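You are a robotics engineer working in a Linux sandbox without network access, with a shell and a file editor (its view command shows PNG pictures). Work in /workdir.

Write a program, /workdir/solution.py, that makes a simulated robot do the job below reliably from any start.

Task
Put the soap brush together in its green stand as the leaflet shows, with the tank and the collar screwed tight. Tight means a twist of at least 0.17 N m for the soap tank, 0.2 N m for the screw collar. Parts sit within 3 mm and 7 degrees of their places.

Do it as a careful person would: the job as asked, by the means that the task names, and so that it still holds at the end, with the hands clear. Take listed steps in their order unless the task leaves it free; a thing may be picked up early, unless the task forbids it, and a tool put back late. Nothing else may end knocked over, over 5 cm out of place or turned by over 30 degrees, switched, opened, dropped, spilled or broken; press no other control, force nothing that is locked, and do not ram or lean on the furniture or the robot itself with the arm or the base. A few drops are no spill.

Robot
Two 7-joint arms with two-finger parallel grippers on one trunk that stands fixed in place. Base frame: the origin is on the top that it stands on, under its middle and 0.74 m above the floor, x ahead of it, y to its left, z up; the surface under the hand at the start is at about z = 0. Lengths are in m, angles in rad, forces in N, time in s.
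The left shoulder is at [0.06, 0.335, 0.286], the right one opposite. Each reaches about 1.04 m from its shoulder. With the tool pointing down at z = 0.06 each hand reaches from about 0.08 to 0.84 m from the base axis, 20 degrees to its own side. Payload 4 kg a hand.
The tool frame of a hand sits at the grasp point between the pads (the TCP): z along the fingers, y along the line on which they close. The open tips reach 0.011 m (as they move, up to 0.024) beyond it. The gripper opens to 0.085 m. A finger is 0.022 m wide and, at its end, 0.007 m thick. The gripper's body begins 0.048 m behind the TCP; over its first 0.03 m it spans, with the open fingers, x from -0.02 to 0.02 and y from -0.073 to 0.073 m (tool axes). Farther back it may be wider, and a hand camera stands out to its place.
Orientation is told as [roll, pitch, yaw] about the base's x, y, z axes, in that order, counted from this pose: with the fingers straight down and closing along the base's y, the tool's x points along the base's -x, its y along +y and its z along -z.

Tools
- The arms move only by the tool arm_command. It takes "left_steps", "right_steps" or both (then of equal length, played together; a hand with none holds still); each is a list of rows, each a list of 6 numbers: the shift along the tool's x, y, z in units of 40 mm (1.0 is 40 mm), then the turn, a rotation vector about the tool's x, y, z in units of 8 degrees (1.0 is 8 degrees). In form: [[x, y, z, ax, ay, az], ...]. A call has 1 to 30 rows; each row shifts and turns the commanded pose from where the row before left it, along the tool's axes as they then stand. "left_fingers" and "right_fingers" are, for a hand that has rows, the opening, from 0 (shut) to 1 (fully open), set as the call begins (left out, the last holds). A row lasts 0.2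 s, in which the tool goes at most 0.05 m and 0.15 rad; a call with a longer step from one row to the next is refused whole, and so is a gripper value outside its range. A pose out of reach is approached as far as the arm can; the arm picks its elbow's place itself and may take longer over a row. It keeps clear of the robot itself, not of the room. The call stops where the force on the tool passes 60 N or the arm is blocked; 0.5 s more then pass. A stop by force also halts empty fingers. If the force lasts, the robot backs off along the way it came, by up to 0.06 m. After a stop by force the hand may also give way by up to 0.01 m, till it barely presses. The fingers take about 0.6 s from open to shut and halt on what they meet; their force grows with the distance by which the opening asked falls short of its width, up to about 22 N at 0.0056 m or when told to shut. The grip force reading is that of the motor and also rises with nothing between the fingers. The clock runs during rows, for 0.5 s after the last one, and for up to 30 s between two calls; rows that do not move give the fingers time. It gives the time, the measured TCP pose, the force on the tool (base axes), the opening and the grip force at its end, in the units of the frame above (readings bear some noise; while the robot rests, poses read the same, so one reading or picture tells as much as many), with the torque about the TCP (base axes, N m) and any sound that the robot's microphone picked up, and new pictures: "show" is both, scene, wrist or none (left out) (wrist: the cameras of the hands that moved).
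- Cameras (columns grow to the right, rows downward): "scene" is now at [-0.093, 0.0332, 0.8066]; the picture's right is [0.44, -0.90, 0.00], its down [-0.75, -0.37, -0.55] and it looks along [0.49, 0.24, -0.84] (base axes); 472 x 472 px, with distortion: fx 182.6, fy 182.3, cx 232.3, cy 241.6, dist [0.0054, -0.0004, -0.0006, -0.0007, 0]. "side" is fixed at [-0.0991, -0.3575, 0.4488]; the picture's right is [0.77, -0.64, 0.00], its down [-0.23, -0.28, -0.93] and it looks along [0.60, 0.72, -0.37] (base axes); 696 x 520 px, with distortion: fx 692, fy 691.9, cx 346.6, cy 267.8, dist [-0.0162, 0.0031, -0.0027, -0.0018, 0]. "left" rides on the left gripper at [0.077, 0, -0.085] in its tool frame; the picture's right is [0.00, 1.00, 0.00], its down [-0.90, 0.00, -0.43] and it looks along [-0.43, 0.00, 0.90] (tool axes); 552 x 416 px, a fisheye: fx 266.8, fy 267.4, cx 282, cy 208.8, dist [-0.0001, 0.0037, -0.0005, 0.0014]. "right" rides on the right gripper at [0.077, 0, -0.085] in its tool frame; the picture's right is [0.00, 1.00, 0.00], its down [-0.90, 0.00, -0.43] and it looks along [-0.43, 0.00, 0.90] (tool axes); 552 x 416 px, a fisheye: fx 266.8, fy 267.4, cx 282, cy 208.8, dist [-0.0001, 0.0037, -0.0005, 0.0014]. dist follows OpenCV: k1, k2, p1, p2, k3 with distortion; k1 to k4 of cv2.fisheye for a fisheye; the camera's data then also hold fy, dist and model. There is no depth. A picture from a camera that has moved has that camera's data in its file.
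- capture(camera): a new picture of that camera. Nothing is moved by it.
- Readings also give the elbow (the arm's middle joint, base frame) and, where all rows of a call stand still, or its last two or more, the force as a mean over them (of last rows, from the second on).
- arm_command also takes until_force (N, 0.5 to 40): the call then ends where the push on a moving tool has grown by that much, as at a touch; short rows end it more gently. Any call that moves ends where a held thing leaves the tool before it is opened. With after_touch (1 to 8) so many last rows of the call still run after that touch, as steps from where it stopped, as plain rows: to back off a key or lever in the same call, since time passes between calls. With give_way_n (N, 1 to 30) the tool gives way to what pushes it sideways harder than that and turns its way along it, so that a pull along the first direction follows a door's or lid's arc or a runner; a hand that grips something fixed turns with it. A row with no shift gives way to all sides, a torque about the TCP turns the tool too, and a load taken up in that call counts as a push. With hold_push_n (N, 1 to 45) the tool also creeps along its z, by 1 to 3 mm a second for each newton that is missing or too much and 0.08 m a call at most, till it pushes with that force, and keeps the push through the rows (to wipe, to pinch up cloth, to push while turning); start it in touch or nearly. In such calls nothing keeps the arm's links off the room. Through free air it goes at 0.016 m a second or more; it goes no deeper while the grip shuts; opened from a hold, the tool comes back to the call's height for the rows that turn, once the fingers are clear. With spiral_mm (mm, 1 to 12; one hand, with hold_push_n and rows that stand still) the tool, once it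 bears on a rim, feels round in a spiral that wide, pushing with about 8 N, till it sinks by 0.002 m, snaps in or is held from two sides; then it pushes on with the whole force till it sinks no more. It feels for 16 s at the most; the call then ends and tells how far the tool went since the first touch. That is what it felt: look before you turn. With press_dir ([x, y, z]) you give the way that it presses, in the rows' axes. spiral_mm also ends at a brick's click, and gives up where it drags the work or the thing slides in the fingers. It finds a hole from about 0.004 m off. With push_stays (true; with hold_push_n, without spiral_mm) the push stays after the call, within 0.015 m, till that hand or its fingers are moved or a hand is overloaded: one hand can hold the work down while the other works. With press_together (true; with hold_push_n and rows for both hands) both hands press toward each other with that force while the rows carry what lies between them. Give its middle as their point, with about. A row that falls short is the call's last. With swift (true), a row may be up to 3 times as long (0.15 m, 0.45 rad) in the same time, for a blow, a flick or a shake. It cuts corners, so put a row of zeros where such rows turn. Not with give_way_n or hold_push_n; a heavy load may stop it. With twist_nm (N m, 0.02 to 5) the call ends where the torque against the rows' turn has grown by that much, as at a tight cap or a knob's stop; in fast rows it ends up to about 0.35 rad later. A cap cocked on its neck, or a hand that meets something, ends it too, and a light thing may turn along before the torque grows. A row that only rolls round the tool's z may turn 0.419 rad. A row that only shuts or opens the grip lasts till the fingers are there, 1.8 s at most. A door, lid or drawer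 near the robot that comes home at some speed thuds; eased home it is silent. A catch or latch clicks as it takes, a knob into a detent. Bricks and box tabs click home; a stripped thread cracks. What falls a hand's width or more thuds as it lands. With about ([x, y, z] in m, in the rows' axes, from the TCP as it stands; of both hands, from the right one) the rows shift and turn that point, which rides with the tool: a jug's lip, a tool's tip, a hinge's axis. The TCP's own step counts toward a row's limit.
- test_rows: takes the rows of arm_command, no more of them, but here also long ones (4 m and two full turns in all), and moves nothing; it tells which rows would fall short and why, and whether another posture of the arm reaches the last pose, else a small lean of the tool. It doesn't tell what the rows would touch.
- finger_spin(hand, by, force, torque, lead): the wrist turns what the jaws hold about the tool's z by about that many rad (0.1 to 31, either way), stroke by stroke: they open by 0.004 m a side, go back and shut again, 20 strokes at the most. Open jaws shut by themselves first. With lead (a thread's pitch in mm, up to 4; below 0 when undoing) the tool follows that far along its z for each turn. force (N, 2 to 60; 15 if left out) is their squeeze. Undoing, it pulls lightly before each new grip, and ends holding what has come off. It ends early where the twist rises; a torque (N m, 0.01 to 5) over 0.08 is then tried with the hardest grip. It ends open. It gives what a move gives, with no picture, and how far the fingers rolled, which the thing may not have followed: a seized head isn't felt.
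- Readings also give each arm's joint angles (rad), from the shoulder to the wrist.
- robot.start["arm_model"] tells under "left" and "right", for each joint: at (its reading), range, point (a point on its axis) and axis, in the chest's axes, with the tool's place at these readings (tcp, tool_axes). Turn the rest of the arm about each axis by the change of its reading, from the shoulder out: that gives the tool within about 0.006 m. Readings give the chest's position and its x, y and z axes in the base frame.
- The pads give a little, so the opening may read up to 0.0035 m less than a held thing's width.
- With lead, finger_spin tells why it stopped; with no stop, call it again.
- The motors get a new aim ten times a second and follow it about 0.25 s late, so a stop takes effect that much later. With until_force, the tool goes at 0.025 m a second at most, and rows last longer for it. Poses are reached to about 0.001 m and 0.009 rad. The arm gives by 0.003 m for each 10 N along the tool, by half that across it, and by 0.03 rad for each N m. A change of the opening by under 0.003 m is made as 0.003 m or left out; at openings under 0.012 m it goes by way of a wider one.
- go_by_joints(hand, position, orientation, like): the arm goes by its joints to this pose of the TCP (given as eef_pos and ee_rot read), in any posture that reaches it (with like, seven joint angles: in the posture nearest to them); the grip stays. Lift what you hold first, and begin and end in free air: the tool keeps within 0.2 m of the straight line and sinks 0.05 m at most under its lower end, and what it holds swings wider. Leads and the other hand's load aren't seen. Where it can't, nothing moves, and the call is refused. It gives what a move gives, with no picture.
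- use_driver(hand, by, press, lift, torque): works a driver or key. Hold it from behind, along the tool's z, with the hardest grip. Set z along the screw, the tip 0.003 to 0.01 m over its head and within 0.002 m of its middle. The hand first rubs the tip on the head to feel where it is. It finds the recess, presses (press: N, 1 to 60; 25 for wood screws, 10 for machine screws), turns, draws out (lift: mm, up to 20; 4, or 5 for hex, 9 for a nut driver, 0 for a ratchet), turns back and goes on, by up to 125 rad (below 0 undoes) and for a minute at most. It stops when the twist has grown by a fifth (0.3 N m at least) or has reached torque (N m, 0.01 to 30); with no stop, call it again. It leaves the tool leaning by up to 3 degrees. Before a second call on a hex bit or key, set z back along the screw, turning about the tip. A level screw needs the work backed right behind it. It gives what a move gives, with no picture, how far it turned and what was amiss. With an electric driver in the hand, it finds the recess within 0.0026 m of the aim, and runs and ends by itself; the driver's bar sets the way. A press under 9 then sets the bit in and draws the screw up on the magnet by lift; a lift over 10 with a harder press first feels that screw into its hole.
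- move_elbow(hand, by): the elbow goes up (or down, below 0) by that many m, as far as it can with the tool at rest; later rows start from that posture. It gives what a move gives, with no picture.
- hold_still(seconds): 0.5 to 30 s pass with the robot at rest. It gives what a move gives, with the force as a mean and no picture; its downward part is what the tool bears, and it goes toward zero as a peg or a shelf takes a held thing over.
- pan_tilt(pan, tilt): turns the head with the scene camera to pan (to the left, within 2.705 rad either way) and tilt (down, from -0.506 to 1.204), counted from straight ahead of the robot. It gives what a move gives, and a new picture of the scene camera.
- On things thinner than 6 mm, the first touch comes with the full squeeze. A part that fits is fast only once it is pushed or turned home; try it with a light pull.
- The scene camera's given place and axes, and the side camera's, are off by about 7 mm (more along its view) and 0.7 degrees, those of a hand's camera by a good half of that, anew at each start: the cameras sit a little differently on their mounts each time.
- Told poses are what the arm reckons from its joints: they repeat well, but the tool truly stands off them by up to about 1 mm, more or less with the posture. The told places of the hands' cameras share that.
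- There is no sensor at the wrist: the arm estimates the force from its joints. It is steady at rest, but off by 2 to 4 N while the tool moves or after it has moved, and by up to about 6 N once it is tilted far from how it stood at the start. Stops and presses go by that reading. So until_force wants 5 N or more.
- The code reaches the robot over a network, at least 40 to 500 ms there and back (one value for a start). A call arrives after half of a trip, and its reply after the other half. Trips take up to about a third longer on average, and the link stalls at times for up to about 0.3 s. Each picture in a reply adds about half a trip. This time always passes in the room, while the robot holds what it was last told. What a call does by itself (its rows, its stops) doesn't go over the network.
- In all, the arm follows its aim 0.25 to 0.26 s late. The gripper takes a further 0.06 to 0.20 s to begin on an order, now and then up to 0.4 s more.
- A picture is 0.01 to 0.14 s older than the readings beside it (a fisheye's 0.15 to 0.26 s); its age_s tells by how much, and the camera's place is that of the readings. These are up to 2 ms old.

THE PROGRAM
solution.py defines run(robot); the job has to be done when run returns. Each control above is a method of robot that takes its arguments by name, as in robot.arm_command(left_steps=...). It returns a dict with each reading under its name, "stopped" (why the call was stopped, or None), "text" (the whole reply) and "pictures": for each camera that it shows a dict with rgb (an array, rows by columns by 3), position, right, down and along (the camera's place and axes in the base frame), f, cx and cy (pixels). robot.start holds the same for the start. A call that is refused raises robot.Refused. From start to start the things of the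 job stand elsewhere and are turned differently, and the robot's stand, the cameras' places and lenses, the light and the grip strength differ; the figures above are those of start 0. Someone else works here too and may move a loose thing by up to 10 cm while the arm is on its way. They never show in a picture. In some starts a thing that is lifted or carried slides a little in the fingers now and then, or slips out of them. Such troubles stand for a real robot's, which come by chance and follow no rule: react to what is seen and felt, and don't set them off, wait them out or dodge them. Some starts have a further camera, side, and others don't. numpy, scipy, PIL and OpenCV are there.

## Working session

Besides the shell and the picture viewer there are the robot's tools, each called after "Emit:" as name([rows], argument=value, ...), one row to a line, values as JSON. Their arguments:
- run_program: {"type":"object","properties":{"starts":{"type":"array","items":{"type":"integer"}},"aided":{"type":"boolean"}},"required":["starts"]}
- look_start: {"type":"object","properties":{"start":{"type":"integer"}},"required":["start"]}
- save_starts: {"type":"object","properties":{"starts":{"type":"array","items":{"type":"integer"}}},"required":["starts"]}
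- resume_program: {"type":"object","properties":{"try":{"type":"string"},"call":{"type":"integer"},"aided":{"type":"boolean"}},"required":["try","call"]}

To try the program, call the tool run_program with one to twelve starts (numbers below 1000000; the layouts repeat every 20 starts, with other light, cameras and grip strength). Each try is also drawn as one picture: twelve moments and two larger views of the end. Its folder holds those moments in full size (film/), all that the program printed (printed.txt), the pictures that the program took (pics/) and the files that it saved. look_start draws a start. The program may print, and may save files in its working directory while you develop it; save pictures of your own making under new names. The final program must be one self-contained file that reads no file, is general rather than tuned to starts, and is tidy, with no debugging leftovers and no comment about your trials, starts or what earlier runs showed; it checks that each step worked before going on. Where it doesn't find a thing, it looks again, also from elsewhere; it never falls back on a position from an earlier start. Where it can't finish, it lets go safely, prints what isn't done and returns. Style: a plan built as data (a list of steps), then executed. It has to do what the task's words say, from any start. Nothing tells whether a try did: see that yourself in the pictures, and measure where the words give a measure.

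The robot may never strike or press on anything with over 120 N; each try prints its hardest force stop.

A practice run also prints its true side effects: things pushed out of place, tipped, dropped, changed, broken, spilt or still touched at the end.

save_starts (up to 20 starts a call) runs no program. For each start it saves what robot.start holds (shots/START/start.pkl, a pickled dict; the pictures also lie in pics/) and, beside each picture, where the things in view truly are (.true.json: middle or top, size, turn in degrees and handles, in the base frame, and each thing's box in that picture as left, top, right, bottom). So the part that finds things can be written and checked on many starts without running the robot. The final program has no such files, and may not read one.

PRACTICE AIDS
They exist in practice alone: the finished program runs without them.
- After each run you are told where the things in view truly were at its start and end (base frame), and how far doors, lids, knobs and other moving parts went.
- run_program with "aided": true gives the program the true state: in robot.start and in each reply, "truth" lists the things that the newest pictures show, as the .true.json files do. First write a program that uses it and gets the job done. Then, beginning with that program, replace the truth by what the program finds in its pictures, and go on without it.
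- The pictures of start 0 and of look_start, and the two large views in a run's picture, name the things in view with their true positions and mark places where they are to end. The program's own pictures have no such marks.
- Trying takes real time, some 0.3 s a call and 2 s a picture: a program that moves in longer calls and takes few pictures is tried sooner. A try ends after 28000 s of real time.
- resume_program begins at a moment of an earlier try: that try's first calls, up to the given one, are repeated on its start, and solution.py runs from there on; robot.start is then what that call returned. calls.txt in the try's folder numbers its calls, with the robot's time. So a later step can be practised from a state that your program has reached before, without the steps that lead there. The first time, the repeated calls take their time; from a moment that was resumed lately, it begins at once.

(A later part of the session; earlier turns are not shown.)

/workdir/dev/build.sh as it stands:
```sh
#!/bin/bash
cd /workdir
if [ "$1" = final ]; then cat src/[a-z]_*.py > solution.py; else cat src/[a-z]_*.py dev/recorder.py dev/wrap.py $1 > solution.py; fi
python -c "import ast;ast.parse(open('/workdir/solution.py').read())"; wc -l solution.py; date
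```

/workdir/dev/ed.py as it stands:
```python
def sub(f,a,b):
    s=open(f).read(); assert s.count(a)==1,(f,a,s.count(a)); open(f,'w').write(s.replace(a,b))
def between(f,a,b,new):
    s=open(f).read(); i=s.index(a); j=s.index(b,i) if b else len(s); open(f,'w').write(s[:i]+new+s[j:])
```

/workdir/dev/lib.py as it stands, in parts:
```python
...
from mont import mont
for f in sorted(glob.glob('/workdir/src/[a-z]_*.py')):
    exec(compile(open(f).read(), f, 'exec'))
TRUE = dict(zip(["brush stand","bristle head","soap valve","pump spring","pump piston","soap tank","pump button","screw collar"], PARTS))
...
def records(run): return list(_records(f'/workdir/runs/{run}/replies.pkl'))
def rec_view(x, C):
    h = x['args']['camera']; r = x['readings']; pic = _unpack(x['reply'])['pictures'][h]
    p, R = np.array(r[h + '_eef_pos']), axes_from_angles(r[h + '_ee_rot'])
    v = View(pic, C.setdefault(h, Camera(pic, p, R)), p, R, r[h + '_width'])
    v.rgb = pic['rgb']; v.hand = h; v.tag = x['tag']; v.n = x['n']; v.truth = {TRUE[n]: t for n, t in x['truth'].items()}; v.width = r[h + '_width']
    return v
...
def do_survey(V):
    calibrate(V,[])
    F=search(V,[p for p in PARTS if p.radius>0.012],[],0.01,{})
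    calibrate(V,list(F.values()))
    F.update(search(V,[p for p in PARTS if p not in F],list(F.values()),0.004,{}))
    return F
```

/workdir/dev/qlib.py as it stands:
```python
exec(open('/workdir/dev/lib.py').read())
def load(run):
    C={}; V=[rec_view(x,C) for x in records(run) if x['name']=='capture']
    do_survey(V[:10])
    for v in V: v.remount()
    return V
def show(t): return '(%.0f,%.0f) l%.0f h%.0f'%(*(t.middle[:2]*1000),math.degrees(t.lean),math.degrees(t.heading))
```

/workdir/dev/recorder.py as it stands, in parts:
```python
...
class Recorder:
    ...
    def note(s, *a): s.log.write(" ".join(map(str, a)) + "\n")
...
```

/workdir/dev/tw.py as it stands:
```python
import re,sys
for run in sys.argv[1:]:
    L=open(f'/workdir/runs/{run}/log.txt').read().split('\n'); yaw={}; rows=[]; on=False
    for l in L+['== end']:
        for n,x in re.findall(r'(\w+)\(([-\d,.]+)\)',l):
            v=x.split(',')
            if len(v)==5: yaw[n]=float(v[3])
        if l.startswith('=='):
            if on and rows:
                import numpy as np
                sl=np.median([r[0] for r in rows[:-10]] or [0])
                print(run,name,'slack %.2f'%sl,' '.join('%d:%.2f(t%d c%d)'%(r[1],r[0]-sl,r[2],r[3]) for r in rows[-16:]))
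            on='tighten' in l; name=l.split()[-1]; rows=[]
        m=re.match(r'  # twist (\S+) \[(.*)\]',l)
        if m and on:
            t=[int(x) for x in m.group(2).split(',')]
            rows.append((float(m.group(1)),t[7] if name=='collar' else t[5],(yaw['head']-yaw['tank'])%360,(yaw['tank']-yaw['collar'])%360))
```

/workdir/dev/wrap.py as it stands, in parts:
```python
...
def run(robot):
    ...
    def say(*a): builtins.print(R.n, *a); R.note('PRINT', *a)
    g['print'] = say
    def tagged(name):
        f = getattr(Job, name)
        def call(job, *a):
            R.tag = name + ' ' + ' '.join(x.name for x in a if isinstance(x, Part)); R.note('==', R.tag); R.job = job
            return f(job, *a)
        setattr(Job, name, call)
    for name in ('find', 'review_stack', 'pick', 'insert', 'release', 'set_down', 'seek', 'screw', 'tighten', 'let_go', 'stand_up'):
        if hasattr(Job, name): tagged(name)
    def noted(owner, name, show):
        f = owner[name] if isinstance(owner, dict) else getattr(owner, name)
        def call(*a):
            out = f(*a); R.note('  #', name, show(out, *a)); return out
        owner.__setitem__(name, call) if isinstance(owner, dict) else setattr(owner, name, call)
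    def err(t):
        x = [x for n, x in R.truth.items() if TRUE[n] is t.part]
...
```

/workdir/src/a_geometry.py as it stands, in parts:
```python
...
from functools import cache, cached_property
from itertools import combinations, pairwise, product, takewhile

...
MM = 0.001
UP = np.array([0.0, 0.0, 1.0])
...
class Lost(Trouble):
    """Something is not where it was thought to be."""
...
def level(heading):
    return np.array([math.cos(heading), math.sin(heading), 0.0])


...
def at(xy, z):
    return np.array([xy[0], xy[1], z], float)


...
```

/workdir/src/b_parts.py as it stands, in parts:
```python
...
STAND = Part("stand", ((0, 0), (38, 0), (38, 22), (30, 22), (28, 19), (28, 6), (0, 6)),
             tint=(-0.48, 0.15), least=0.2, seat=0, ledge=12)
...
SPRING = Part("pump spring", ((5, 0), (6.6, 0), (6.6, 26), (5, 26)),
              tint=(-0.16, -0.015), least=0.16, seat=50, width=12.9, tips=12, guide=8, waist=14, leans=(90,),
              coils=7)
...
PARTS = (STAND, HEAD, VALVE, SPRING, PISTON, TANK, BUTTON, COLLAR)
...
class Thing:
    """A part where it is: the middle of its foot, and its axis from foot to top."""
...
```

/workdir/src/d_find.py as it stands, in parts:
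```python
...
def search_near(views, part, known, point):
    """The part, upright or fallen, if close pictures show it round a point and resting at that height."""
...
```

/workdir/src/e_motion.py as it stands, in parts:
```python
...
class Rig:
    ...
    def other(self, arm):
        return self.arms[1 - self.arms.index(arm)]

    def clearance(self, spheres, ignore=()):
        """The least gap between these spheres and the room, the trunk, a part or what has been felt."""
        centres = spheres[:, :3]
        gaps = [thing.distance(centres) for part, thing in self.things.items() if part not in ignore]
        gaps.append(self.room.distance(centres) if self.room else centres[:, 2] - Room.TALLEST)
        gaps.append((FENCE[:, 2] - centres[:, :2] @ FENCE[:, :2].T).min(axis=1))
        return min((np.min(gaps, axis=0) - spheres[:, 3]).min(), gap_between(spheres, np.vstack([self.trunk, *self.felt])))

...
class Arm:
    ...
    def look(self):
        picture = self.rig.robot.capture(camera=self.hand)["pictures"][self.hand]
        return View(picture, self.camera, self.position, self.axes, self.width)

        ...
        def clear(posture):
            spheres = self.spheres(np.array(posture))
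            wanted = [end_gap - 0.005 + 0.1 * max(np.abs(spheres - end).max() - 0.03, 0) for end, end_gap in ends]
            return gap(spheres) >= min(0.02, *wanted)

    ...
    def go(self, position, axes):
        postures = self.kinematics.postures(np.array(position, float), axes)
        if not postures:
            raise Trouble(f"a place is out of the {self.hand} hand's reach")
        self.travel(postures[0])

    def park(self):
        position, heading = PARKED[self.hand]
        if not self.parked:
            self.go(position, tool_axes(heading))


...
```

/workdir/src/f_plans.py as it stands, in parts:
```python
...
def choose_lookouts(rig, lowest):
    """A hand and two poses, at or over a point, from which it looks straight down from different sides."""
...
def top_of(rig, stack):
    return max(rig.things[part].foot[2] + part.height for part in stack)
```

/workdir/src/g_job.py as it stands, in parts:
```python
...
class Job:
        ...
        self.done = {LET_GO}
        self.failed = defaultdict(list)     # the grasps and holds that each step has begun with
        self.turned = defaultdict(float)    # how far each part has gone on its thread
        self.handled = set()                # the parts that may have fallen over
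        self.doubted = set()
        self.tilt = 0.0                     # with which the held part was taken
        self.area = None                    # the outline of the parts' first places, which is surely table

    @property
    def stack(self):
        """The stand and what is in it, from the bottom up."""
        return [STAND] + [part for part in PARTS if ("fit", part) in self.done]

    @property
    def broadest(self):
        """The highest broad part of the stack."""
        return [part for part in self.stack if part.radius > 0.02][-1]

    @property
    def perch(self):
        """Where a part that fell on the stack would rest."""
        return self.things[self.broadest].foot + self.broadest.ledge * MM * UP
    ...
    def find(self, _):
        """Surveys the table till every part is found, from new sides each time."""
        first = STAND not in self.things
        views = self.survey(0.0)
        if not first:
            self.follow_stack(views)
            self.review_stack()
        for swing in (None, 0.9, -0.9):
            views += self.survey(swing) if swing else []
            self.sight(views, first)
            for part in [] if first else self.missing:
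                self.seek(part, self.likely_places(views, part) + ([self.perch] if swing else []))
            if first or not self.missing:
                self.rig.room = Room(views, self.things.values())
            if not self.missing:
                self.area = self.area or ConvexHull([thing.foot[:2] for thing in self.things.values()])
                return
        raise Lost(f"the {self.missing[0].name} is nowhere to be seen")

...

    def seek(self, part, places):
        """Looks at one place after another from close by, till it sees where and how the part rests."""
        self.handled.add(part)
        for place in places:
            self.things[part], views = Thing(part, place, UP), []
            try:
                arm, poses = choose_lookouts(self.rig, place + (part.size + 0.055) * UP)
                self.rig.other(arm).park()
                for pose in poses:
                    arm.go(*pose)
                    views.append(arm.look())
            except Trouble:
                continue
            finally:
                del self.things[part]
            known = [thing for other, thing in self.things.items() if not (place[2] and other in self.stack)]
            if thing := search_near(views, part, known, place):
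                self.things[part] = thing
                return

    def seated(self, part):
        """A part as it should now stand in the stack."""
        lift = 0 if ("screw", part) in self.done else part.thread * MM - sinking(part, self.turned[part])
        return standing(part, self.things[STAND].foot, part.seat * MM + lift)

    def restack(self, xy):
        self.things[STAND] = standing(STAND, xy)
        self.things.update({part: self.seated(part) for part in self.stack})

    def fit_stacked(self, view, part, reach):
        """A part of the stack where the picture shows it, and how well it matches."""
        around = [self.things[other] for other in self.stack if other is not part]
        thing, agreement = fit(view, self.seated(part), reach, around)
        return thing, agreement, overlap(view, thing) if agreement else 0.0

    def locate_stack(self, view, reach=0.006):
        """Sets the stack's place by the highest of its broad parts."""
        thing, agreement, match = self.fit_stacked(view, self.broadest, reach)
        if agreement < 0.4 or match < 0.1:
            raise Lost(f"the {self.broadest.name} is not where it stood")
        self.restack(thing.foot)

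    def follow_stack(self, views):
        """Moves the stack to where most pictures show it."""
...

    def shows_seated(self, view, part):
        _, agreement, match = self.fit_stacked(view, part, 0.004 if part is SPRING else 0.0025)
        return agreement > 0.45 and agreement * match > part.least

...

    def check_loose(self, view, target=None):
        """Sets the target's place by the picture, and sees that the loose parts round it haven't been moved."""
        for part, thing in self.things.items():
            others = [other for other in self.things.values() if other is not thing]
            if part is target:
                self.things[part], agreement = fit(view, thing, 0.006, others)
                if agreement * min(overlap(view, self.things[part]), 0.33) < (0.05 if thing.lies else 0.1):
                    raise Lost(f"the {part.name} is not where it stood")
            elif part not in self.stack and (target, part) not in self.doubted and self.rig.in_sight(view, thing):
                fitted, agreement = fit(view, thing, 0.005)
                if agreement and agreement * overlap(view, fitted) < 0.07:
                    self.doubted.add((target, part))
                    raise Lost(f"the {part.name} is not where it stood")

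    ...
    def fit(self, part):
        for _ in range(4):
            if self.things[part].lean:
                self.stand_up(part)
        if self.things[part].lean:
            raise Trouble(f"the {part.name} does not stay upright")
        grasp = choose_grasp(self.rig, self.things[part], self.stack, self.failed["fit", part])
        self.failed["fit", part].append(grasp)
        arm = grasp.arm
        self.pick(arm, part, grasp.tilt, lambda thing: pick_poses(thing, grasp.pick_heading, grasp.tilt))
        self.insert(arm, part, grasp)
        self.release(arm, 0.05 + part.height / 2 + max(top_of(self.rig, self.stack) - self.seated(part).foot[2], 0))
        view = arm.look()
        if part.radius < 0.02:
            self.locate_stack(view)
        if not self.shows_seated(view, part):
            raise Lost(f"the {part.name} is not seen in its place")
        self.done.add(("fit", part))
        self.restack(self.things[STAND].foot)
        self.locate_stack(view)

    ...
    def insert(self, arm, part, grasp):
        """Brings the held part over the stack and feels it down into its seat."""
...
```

```bash
cd /workdir && python dev/tw.py $(cd runs; ls -d 040_*) 2>&1 | cut -c1-200 | tail -30; cat > /tmp/seated.py <<'EOF'
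import re,glob,collections,numpy as np
D=collections.defaultdict(list)
for f in sorted(glob.glob('/workdir/runs/03[4-9]*/log.txt')+glob.glob('/workdir/runs/04*/log.txt')):
    L=open(f).read().split('\n'); part=None
    for i,l in enumerate(L):
        if l.startswith('== insert'): part=l[10:].strip()
        if ' PIC ' in l and ' release ' in l:
            for m in L[i+1:i+3]:
                x=re.match(r'  # fit_stacked (\w+ \w+) \[(.*)\] (\S+) (\S+)',m)
                if x and x[1]==part: D[part].append((float(x[3])*float(x[4]),float(x[3]),float(x[4]),f.split('/')[-2],l.split()[0],x[2])); break
for p,v in D.items():
    print(p,len(v),np.round(np.percentile([x[0] for x in v],[10,50]),2),'minag',sorted(x[1] for x in v)[:4])
    for x in sorted(v)[:4]: print('   %.2f'%x[0],*x[1:])
EOF
python /tmp/seated.py
```

```text
040_start124 tank slack 0.43 677:0.04(t244 c103) 682:0.04(t249 c98) 686:0.04(t253 c94) 691:0.02(t258 c89) 691:0.01(t258 c89) 695:0.06(t262 c85) 700:0.11(t266 c81) 704:0.16(t269 c77) 708:0.21(t273 c73)
040_start124 collar slack -0.03 713:0.06(t287 c83) 718:0.09(t287 c87) 722:0.16(t287 c91) 722:0.03(t287 c91) 726:0.21(t287 c95) 730:0.21(t287 c96) 734:0.21(t287 c96) 738:0.45(t288 c99) 738:0.39(t287 c1
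040_start125 tank slack -0.27 673:0.04(t324 c163) 677:0.02(t328 c159) 682:0.07(t333 c154) 686:0.06(t337 c150) 690:0.02(t341 c146) 690:0.02(t341 c146) 695:0.01(t346 c141) 699:0.03(t350 c137) 703:0.11(t
040_start125 collar slack -0.33 691:0.04(t12 c102) 691:0.01(t12 c102) 695:0.00(t12 c107) 700:-0.01(t12 c111) 704:0.03(t12 c116) 709:0.00(t12 c120) 713:0.00(t12 c125) 718:0.03(t13 c128) 722:0.14(t13 c1
040_start126 tank slack -0.24 673:0.04(t345 c109) 677:0.04(t349 c105) 682:0.02(t354 c100) 687:0.08(t358 c96) 691:0.02(t2 c92) 691:-0.01(t3 c91) 695:0.04(t7 c87) 700:0.14(t11 c83) 704:0.13(t16 c78) 708
040_start126 collar slack -0.18 691:-0.04(t33 c43) 696:-0.01(t33 c48) 700:-0.03(t33 c52) 705:-0.02(t33 c57) 710:0.01(t33 c61) 714:0.00(t33 c66) 719:0.02(t32 c70) 723:0.11(t32 c74) 727:0.24(t32 c78) 73
040_start127 tank slack 0.38 629:-0.09(t305 c137) 668:0.09(t344 c98) 672:0.16(t347 c94) 677:0.00(t352 c90) 681:0.01(t357 c85) 685:-0.01(t1 c81) 690:0.09(t6 c76) 690:0.03(t5 c77) 694:0.08(t10 c72) 698:
040_start127 collar slack 0.69 687:0.06(t38 c354) 692:0.05(t38 c359) 692:0.03(t38 c358) 696:0.03(t38 c3) 701:0.00(t38 c7) 705:0.04(t38 c11) 710:0.05(t38 c16) 714:0.06(t38 c20) 718:0.10(t38 c25) 722:0.
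040_start128 tank slack 0.27 678:-0.04(t38 c352) 682:-0.05(t43 c347) 686:-0.05(t47 c343) 691:0.01(t51 c339) 691:-0.05(t51 c339) 695:0.01(t56 c334) 699:0.04(t60 c330) 704:0.08(t64 c326) 708:0.15(t69 c3
040_start128 collar slack 0.30 730:0.41(t83 c292) 730:0.32(t83 c293) 730:0.27(t83 c293) 734:0.42(t83 c295) 734:0.32(t83 c295) 734:0.28(t83 c295) 738:0.38(t83 c296) 738:0.32(t83 c296) 742:0.32(t83 c296
040_start129 tank slack 0.41 682:0.17(t325 c333) 686:0.26(t329 c329) 691:0.16(t334 c324) 691:0.09(t333 c325) 695:0.16(t338 c320) 699:0.22(t342 c316) 703:0.29(t346 c312) 707:0.43(t350 c308) 707:0.34(t3
040_start129 collar slack 0.43 696:0.00(t357 c247) 701:0.02(t357 c251) 705:0.01(t357 c256) 709:0.01(t357 c260) 714:0.01(t357 c264) 718:0.06(t357 c268) 722:0.19(t358 c272) 726:0.34(t358 c276) 730:0.38(
040_start130 tank slack 0.44 681:-0.01(t118 c260) 686:-0.01(t122 c256) 690:-0.01(t127 c251) 690:-0.04(t127 c251) 695:0.02(t131 c247) 699:0.09(t135 c243) 703:0.14(t139 c239) 707:0.16(t144 c234) 711:0.2
040_start130 collar slack 0.26 686:-0.01(t157 c216) 691:-0.02(t157 c220) 691:-0.04(t157 c220) 695:-0.08(t157 c225) 700:-0.05(t157 c229) 704:-0.08(t157 c233) 709:0.01(t157 c238) 713:-0.06(t157 c242) 71
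040_start131 tank slack 0.05 677:-0.02(t8 c221) 682:0.01(t12 c217) 686:-0.04(t17 c212) 691:0.00(t21 c208) 691:-0.05(t22 c208) 695:-0.02(t26 c203) 700:0.07(t30 c199) 704:0.12(t34 c195) 708:0.13(t39 c19
040_start131 collar slack -0.08 690:-0.04(t51 c120) 695:-0.05(t51 c124) 699:-0.01(t51 c129) 704:-0.02(t51 c133) 708:-0.02(t51 c137) 713:-0.04(t51 c142) 717:0.02(t51 c146) 721:0.14(t51 c150) 721:-0.01(
040_start132 tank slack 0.41 677:0.01(t294 c248) 682:0.02(t299 c243) 686:0.03(t303 c239) 690:0.04(t308 c234) 690:0.00(t308 c234) 695:0.11(t313 c229) 699:0.17(t317 c225) 703:0.22(t321 c221) 707:0.28(t3
040_start132 collar slack -0.45 699:0.04(t337 c169) 704:0.02(t337 c173) 708:0.01(t337 c177) 713:0.05(t337 c182) 717:0.04(t337 c186) 722:0.12(t337 c191) 722:0.00(t337 c191) 726:0.24(t337 c195) 730:0.24
040_start133 tank slack -0.07 686:-0.01(t267 c67) 691:0.06(t270 c63) 691:-0.02(t271 c63) 695:0.15(t275 c59) 699:0.22(t280 c54) 704:0.21(t284 c50) 708:0.27(t287 c46) 712:0.40(t291 c42) 712:0.35(t291 c4
040_start133 collar slack -0.03 692:0.07(t299 c337) 692:0.06(t299 c337) 696:0.01(t299 c341) 701:0.00(t299 c346) 705:0.06(t299 c351) 710:0.00(t299 c355) 714:-0.01(t299 c0) 719:0.08(t299 c4) 723:0.20(t2
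040_start134 tank slack 0.32 677:0.06(t150 c252) 682:0.08(t155 c247) 686:0.06(t159 c243) 691:0.06(t164 c238) 691:0.03(t164 c238) 695:0.00(t168 c234) 699:0.08(t172 c229) 704:0.11(t176 c225) 708:0.21(t1
040_start134 collar slack 0.20 695:0.09(t194 c166) 699:0.10(t194 c171) 704:0.09(t194 c175) 708:0.10(t194 c180) 713:0.09(t194 c184) 717:0.10(t194 c188) 717:0.08(t194 c188) 721:0.11(t195 c191) 726:0.20(
040_start135 tank slack -0.01 673:0.08(t81 c26) 677:0.08(t85 c22) 682:0.07(t90 c17) 686:0.07(t94 c13) 691:0.08(t99 c8) 691:0.04(t99 c8) 695:0.12(t103 c4) 700:0.15(t108 c359) 704:0.20(t112 c355) 708:0.
040_start135 collar slack -0.16 692:-0.02(t129 c325) 696:0.00(t129 c330) 701:0.01(t129 c334) 705:-0.01(t129 c339) 710:-0.01(t129 c343) 714:0.02(t129 c348) 719:0.09(t129 c352) 723:0.15(t129 c357) 727:0
bristle head 62 [0.57 0.64] minag [0.55, 0.58, 0.59, 0.6]
   0.48 0.55 0.87 040_start131 49 0.1 0.2 0. 
   0.50 0.59 0.85 037_start91 46 0.1 0.2 0. 
   0.55 0.58 0.94 040_start124 47  0.6 -0.4  0. 
   0.55 0.62 0.89 039_start122 78 -0.4  0.8  0. 
soap valve 61 [0.42 0.5 ] minag [0.6, 0.62, 0.62, 0.63]
   0.37 0.6 0.62 035_start87 56  0.2 -1.2 -0.8
   0.41 0.66 0.62 040_start129 57 -2.2 -0.5 -0.8
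   0.41 0.63 0.65 037_start100 70 -0.5 -0.  -0.8
   0.42 0.62 0.67 036_start97 63  0.1 -0.4 -0.8
pump spring 61 [0.24 0.36] minag [0.47, 0.52, 0.54, 0.55]
   0.14 0.47 0.3 040_start131 132 0.  3.6 0. 
   0.19 0.57 0.33 039_start122 278 1.3 2.8 0. 
   0.20 0.62 0.33 040_start128 143 -0.2 -1.3  0. 
   0.21 0.65 0.33 038_start109 376 2.2 1.3 0. 
pump piston 60 [0.33 0.54] minag [0.53, 0.58, 0.59, 0.6]
   0.20 0.59 0.34 038_start107 190 -0.3  1.9 -0.1
   0.26 0.61 0.43 036_start97 98 -0.7 -0.8 -0.1
   0.29 0.53 0.54 037_start100 110 -0.  -1.8 -0.1
   0.32 0.69 0.46 035_start83 162 -0.5 -0.9 -0.1
soap tank 56 [0.43 0.54] minag [0.6, 0.62, 0.62, 0.63]
   0.40 0.6 0.67 036_start97 114 -0.3 -0.8  0. 
   0.41 0.63 0.65 038_start109 415 -0.7 -0.4  0. 
   0.42 0.65 0.64 035_start89 114  0.3 -0.8  0. 
   0.42 0.62 0.68 039_start123 236 -0.7 -0.1  0. 
pump button 55 [0.61 0.67] minag [0.65, 0.65, 0.66, 0.66]
   0.55 0.65 0.84 037_start106 248 -0.1 -0.   0.2
   0.56 0.66 0.85 035_start86 281 -1.1  0.   0.2
   0.58 0.68 0.86 035_start81 188  0.3 -0.3  0.2
   0.59 0.65 0.9 035_start90 198 -1.  -0.8  0.2
screw collar 55 [0.51 0.57] minag [0.79, 0.8, 0.82, 0.83]
   0.45 0.83 0.54 037_start91 335 -0.4 -0.   0. 
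   0.49 0.79 0.62 035_start86 297 -1.   0.2  0. 
   0.50 0.88 0.57 037_start82 295 -0.8  0.1  0. 
   0.50 0.88 0.57 038_start111 246  0.3 -1.   0. 
```

```bash
cd /workdir && cat > dev/s5.py <<'EOF'
exec(open('/workdir/dev/qlib.py').read())
out=[]
for run in sys.argv[2:]:
    run=os.path.basename(run)
    R=[x for x in records(run) if x['name']=='capture']
    C={}; V=[rec_view(x,C) for x in R[:10]]; do_survey(V)
    for x in R:
        if not x['tag'].startswith(('release','review')): continue
        T={TRUE[n]:t for n,t in x['truth'].items()}
        xy=np.array(T[STAND]['centre'][:2])
        stack=[STAND]
        for p in PARTS[1:]:
            c=np.array(T[p]['centre'])
            if np.linalg.norm(c[:2]-xy)<0.006 and abs(c[2]-p.seat*MM-p.height/2)<0.008: stack.append(p)
            else: break
        v=rec_view(x,C)
        job=Job.__new__(Job); job.things={}; job.turned=defaultdict(float); job.done={('fit',p) for p in stack[1:]}
        for p in stack[1:]:
            if p.thread and T[p]['centre'][2]<p.seat*MM+p.height/2+0.002: job.done.add(('screw',p))
        job.restack(xy)
        try: job.locate_stack(v)
        except Lost: out.append((run,x['n'],x['tag'],stack[-1].name,'LOST',0,0)); continue
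        for p,true in [(stack[-1],True)]+[(p,False) for p in PARTS[len(stack):][:1]]:
            _,a,m=job.fit_stacked(v,p,0.004 if p is SPRING else 0.0025)
            out.append((run,x['n'],x['tag'],p.name,true,a,m))
    pickle.dump(out,open(sys.argv[1],'wb'))
EOF
export OMP_NUM_THREADS=1
(timeout 560 python dev/s5.py /tmp/s5a.pkl runs/040_* runs/039_* runs/035_* > /tmp/s1a.log 2>&1 &) ; timeout 560 python dev/s5.py /tmp/s5b.pkl runs/038_* runs/037_* runs/036_*  2>&1 | tail; while pgrep -f s5.py >/dev/null; do sleep 3; done; cat /tmp/s1a.log
cat > /tmp/c.py <<'EOF'
import pickle,numpy as np
D=pickle.load(open('/tmp/s5a.pkl','rb'))+pickle.load(open('/tmp/s5b.pkl','rb'))
print([d for d in D if d[4]=='LOST'])
for name in ['bristle head','soap valve','pump spring','pump piston','soap tank','pump button','screw collar']:
    T=[d for d in D if d[3]==name and d[4] is True]; F=[d for d in D if d[3]==name and d[4] is False]
    f=lambda d:'%.2f(%.2f,%.2f)%s'%(d[5]*d[6],d[5],d[6],d[2][2])
    print(name,len(T),len(F)); print('  T',*map(f,sorted(T,key=lambda d:d[5]*d[6])[:6])); print('  F',*map(f,sorted(F,key=lambda d:-d[5]*d[6])[:6])); print('  ag T',np.round(sorted(d[5] for d in T)[:5],2),'F',np.round(sorted(d[5] for d in F)[::-1][:5],2))
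EOF
python /tmp/c.py
```

```text
[]
bristle head 77 22
  T 0.46(0.66,0.69)v 0.48(0.55,0.87)l 0.50(0.59,0.85)l 0.53(0.57,0.93)v 0.55(0.58,0.94)l 0.55(0.60,0.92)l
  F 0.25(0.59,0.41)v 0.24(0.59,0.42)v 0.24(0.58,0.42)v 0.21(0.54,0.40)v 0.21(0.53,0.39)v 0.21(0.53,0.39)v
  ag T [0.55 0.57 0.58 0.59 0.6 ] F [0.59 0.59 0.58 0.54 0.54]
soap valve 76 77
  T 0.00(0.20,0.00)v 0.00(0.21,0.00)v 0.09(0.39,0.24)v 0.17(0.43,0.39)v 0.17(0.50,0.34)v 0.17(0.35,0.49)v
  F 0.00(0.25,0.01)v 0.00(0.37,0.00)l 0.00(0.36,0.00)l 0.00(0.31,0.00)l 0.00(0.28,0.00)l 0.00(0.39,0.00)l
  ag T [0.2  0.21 0.35 0.39 0.43] F [0.56 0.53 0.48 0.47 0.46]
pump spring 69 76
  T 0.15(0.47,0.31)l 0.19(0.57,0.33)l 0.20(0.62,0.33)l 0.21(0.56,0.37)v 0.21(0.67,0.32)l 0.22(0.67,0.33)l
  F 0.12(0.38,0.31)v 0.08(0.25,0.33)v 0.06(0.25,0.23)v 0.03(0.32,0.10)l 0.03(0.36,0.08)l 0.02(0.31,0.08)v
  ag T [0.47 0.52 0.55 0.56 0.56] F [0.73 0.69 0.67 0.38 0.36]
pump piston 68 69
  T 0.20(0.60,0.34)l 0.25(0.61,0.41)l 0.28(0.70,0.39)l 0.29(0.53,0.55)l 0.31(0.69,0.44)l 0.31(0.69,0.44)l
  F 0.22(0.64,0.34)l 0.21(0.55,0.39)l 0.21(0.56,0.38)l 0.20(0.47,0.43)l 0.20(0.48,0.41)l 0.18(0.38,0.48)l
  ag T [0.53 0.58 0.6  0.6  0.61] F [0.64 0.63 0.61 0.6  0.56]
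soap tank 62 68
  T 0.39(0.59,0.67)v 0.41(0.60,0.68)l 0.41(0.63,0.65)l 0.42(0.65,0.64)l 0.42(0.68,0.62)v 0.42(0.62,0.68)l
  F 0.34(0.51,0.67)l 0.31(0.44,0.70)l 0.29(0.43,0.68)l 0.25(0.39,0.65)l 0.21(0.39,0.55)l 0.21(0.36,0.58)l
  ag T [0.59 0.6  0.62 0.62 0.63] F [0.51 0.44 0.43 0.39 0.39]
pump button 60 62
  T 0.55(0.65,0.84)l 0.56(0.66,0.86)l 0.58(0.64,0.90)l 0.59(0.72,0.82)v 0.59(0.69,0.86)l 0.59(0.66,0.89)l
  F 0.00(0.34,0.00)l 0.00(0.31,0.00)l 0.00(0.29,0.00)l 0.00(0.40,0.00)l 0.00(0.40,0.00)l 0.00(0.46,0.00)l
  ag T [0.64 0.65 0.66 0.66 0.68] F [0.49 0.49 0.47 0.47 0.46]
screw collar 54 60
  T 0.45(0.84,0.53)l 0.50(0.79,0.63)l 0.50(0.88,0.57)l 0.50(0.88,0.57)l 0.50(0.83,0.61)l 0.51(0.82,0.62)l
  F 0.29(0.68,0.43)l 0.29(0.70,0.41)l 0.28(0.65,0.43)l 0.28(0.65,0.43)l 0.27(0.63,0.43)l 0.27(0.65,0.41)l
  ag T [0.79 0.8  0.82 0.83 0.84] F [0.7  0.68 0.66 0.65 0.65]
```

```bash
cd /workdir && cat > /tmp/e.py <<'EOF'
exec(open('/workdir/dev/ed.py').read())
A,B,C,E,F,M,P,G=['/workdir/src/'+x+'.py' for x in 'a_geometry b_parts c_view d_edges d_find e_motion f_plans g_job'.split()]
sub(A,'pairwise, product, takewhile','pairwise, product')
sub(B,'''    @property
    def size(self):''','''    @property
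    def broad(self):
        return self.radius > 0.02

    @property
    def size(self):''')
sub(G,'''        """The highest broad part of the stack."""
        return [part for part in self.stack if part.radius > 0.02][-1]''','''        """The highest broad part of the stack."""
        return [part for part in self.stack if part.broad][-1]''')
s=open(G).read().replace('broadest','landmark'); open(G,'w').write(s)
sub(G,'''        if not first:
            self.follow_stack(views)
            self.review_stack()
''','''        close_views = [] if first else self.review_stack(views)
''')
sub(G,'''            if first or not self.missing:
                self.rig.room''','''                if part is PARTS[len(self.stack)] and part in self.missing and self.shows_seated(close_views, part):
                    self.count_in(part)
            if first or not self.missing:
                self.rig.room''')
between(G,'''    def shows_seated(self''','''    def check_loose''','''    def shows_seated(self, views, part):
        fits = (self.fit_stacked(view, part, 0.004 if part is SPRING else 0.0025) for view in views)
        least = part.least * (1.3 if part.broad else 0.9)
        return any(agreement > 0.45 and agreement * match > least for _, agreement, match in fits)

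    def count_in(self, part):
        self.done.add(("fit", part))
        self.restack(self.things[STAND].foot)

    def review_stack(self, views):
        """Finds the stack again, and takes close pictures to learn whether it has lost parts; returns those."""
        self.follow_stack(views)
        close_views = self.look_round(at(self.things[STAND].foot, top_of(self.rig, self.stack) + 0.085))
        self.locate_stack(close_views[0])
        while not self.stack[-1].broad and not self.shows_seated(close_views, self.stack[-1]):
            self.things.pop(self.stack[-1])
            self.done.remove(("fit", self.stack[-1]))
        return close_views

''')
between(G,'''    def seek(self, part, places):''','''    def seated(self''','''    def look_round(self, point):
        """Two pictures straight down, from different sides, with the tool at or over a point."""
        arm, poses = choose_lookouts(self.rig, point)
        self.rig.other(arm).park()
        views = []
        for pose in poses:
            arm.go(*pose)
            views.append(arm.look())
        return views

    def seek(self, part, places):
        """Looks at one place after another from close by, till it sees where and how the part rests."""
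        self.handled.add(part)
        for place in places:
            self.things[part] = Thing(part, place, UP)
            try:
                views = self.look_round(place + (part.size + 0.055) * UP)
            except Trouble:
                continue
            finally:
                del self.things[part]
            known = [thing for other, thing in self.things.items() if not (place[2] and other in self.stack)]
            if thing := search_near(views, part, known, place):
                self.things[part] = thing
                return

''')
sub(G,'''        if part.radius < 0.02:
            self.locate_stack(view)
        if not self.shows_seated(view, part):
            raise Lost(f"the {part.name} is not seen in its place")
        self.done.add(("fit", part))
        self.restack(self.things[STAND].foot)
''','''        if not part.broad:
            self.locate_stack(view)
        if not self.shows_seated([view], part):
            raise Lost(f"the {part.name} is not seen in its place")
        self.count_in(part)
''')
EOF
python /tmp/e.py; sed -n 40,75p src/g_job.py
```

```text
        """The highest broad part of the stack."""
        return [part for part in self.stack if part.broad][-1]

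    @property
    def perch(self):
        """Where a part that fell on the stack would rest."""
        return self.things[self.landmark].foot + self.landmark.ledge * MM * UP

    @property
    def missing(self):
        return [part for part in PARTS if part not in self.things]

    # ---- looking

    def find(self, _):
        """Surveys the table till every part is found, from new sides each time."""
        first = STAND not in self.things
        views = self.survey(0.0)
        close_views = [] if first else self.review_stack(views)
        for swing in (None, 0.9, -0.9):
            views += self.survey(swing) if swing else []
            self.sight(views, first)
            for part in [] if first else self.missing:
                self.seek(part, self.likely_places(views, part) + ([self.perch] if swing else []))
                if part is PARTS[len(self.stack)] and part in self.missing and self.shows_seated(close_views, part):
                    self.count_in(part)
            if first or not self.missing:
                self.rig.room = Room(views, self.things.values())
            if not self.missing:
                self.area = self.area or ConvexHull([thing.foot[:2] for thing in self.things.values()])
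                return
        raise Lost(f"the {self.missing[0].name} is nowhere to be seen")

    def survey(self, swing):
        """Pictures from well above the table; with a swing, from other places and sides."""
        arms, views = dict(zip(HANDS, self.rig.arms)), []
```

```bash
cd /workdir && cat > dev/shift.py <<'EOF'

def meddle(R):
    """once in a try, makes the program believe that the stack stands elsewhere, as if it had been moved"""
    rng = np.random.default_rng(int(R.start['left_eef_pos'][0] * 1e4)); when = [PARTS[rng.integers(1, 8)]]; insert = Job.insert
    def shifted(job, arm, part, grasp):
        if part in when:
            when.clear(); foot = job.things[STAND].foot
            spots = [foot + rng.uniform(0.05, 0.1) * level(rng.uniform(0, 6.3)) for _ in range(6)]
            spot = max(spots, key=lambda s: job.rig.clearance(np.array([[*at(s, 0.02), 0.04]]), job.stack))
            R.note('MEDDLE shift', part.name, (spot - foot).round(3)); job.restack(spot)
        insert(job, arm, part, grasp)
    Job.insert = shifted
EOF
sed -i "s/'review_stack', 'pick'/'review_stack', 'pick'/" dev/wrap.py; python dev/mock.py dev/rooms.pkl 0; dev/build.sh dev/shift.py
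```

```text
The brush is put together and screwed tight.
0 t=644 calls 254 pics 44 cpu 4 r(0.20)11 l15 r(0.20)12 l14 l17 HOLD-r44/q3=0.0,q5=0.1,s1.1 hops6 l15 hops6 l17 HOLD-r47/q3=0.0,q5=0.1,s1.1
1796 solution.py
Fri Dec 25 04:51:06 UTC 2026
```

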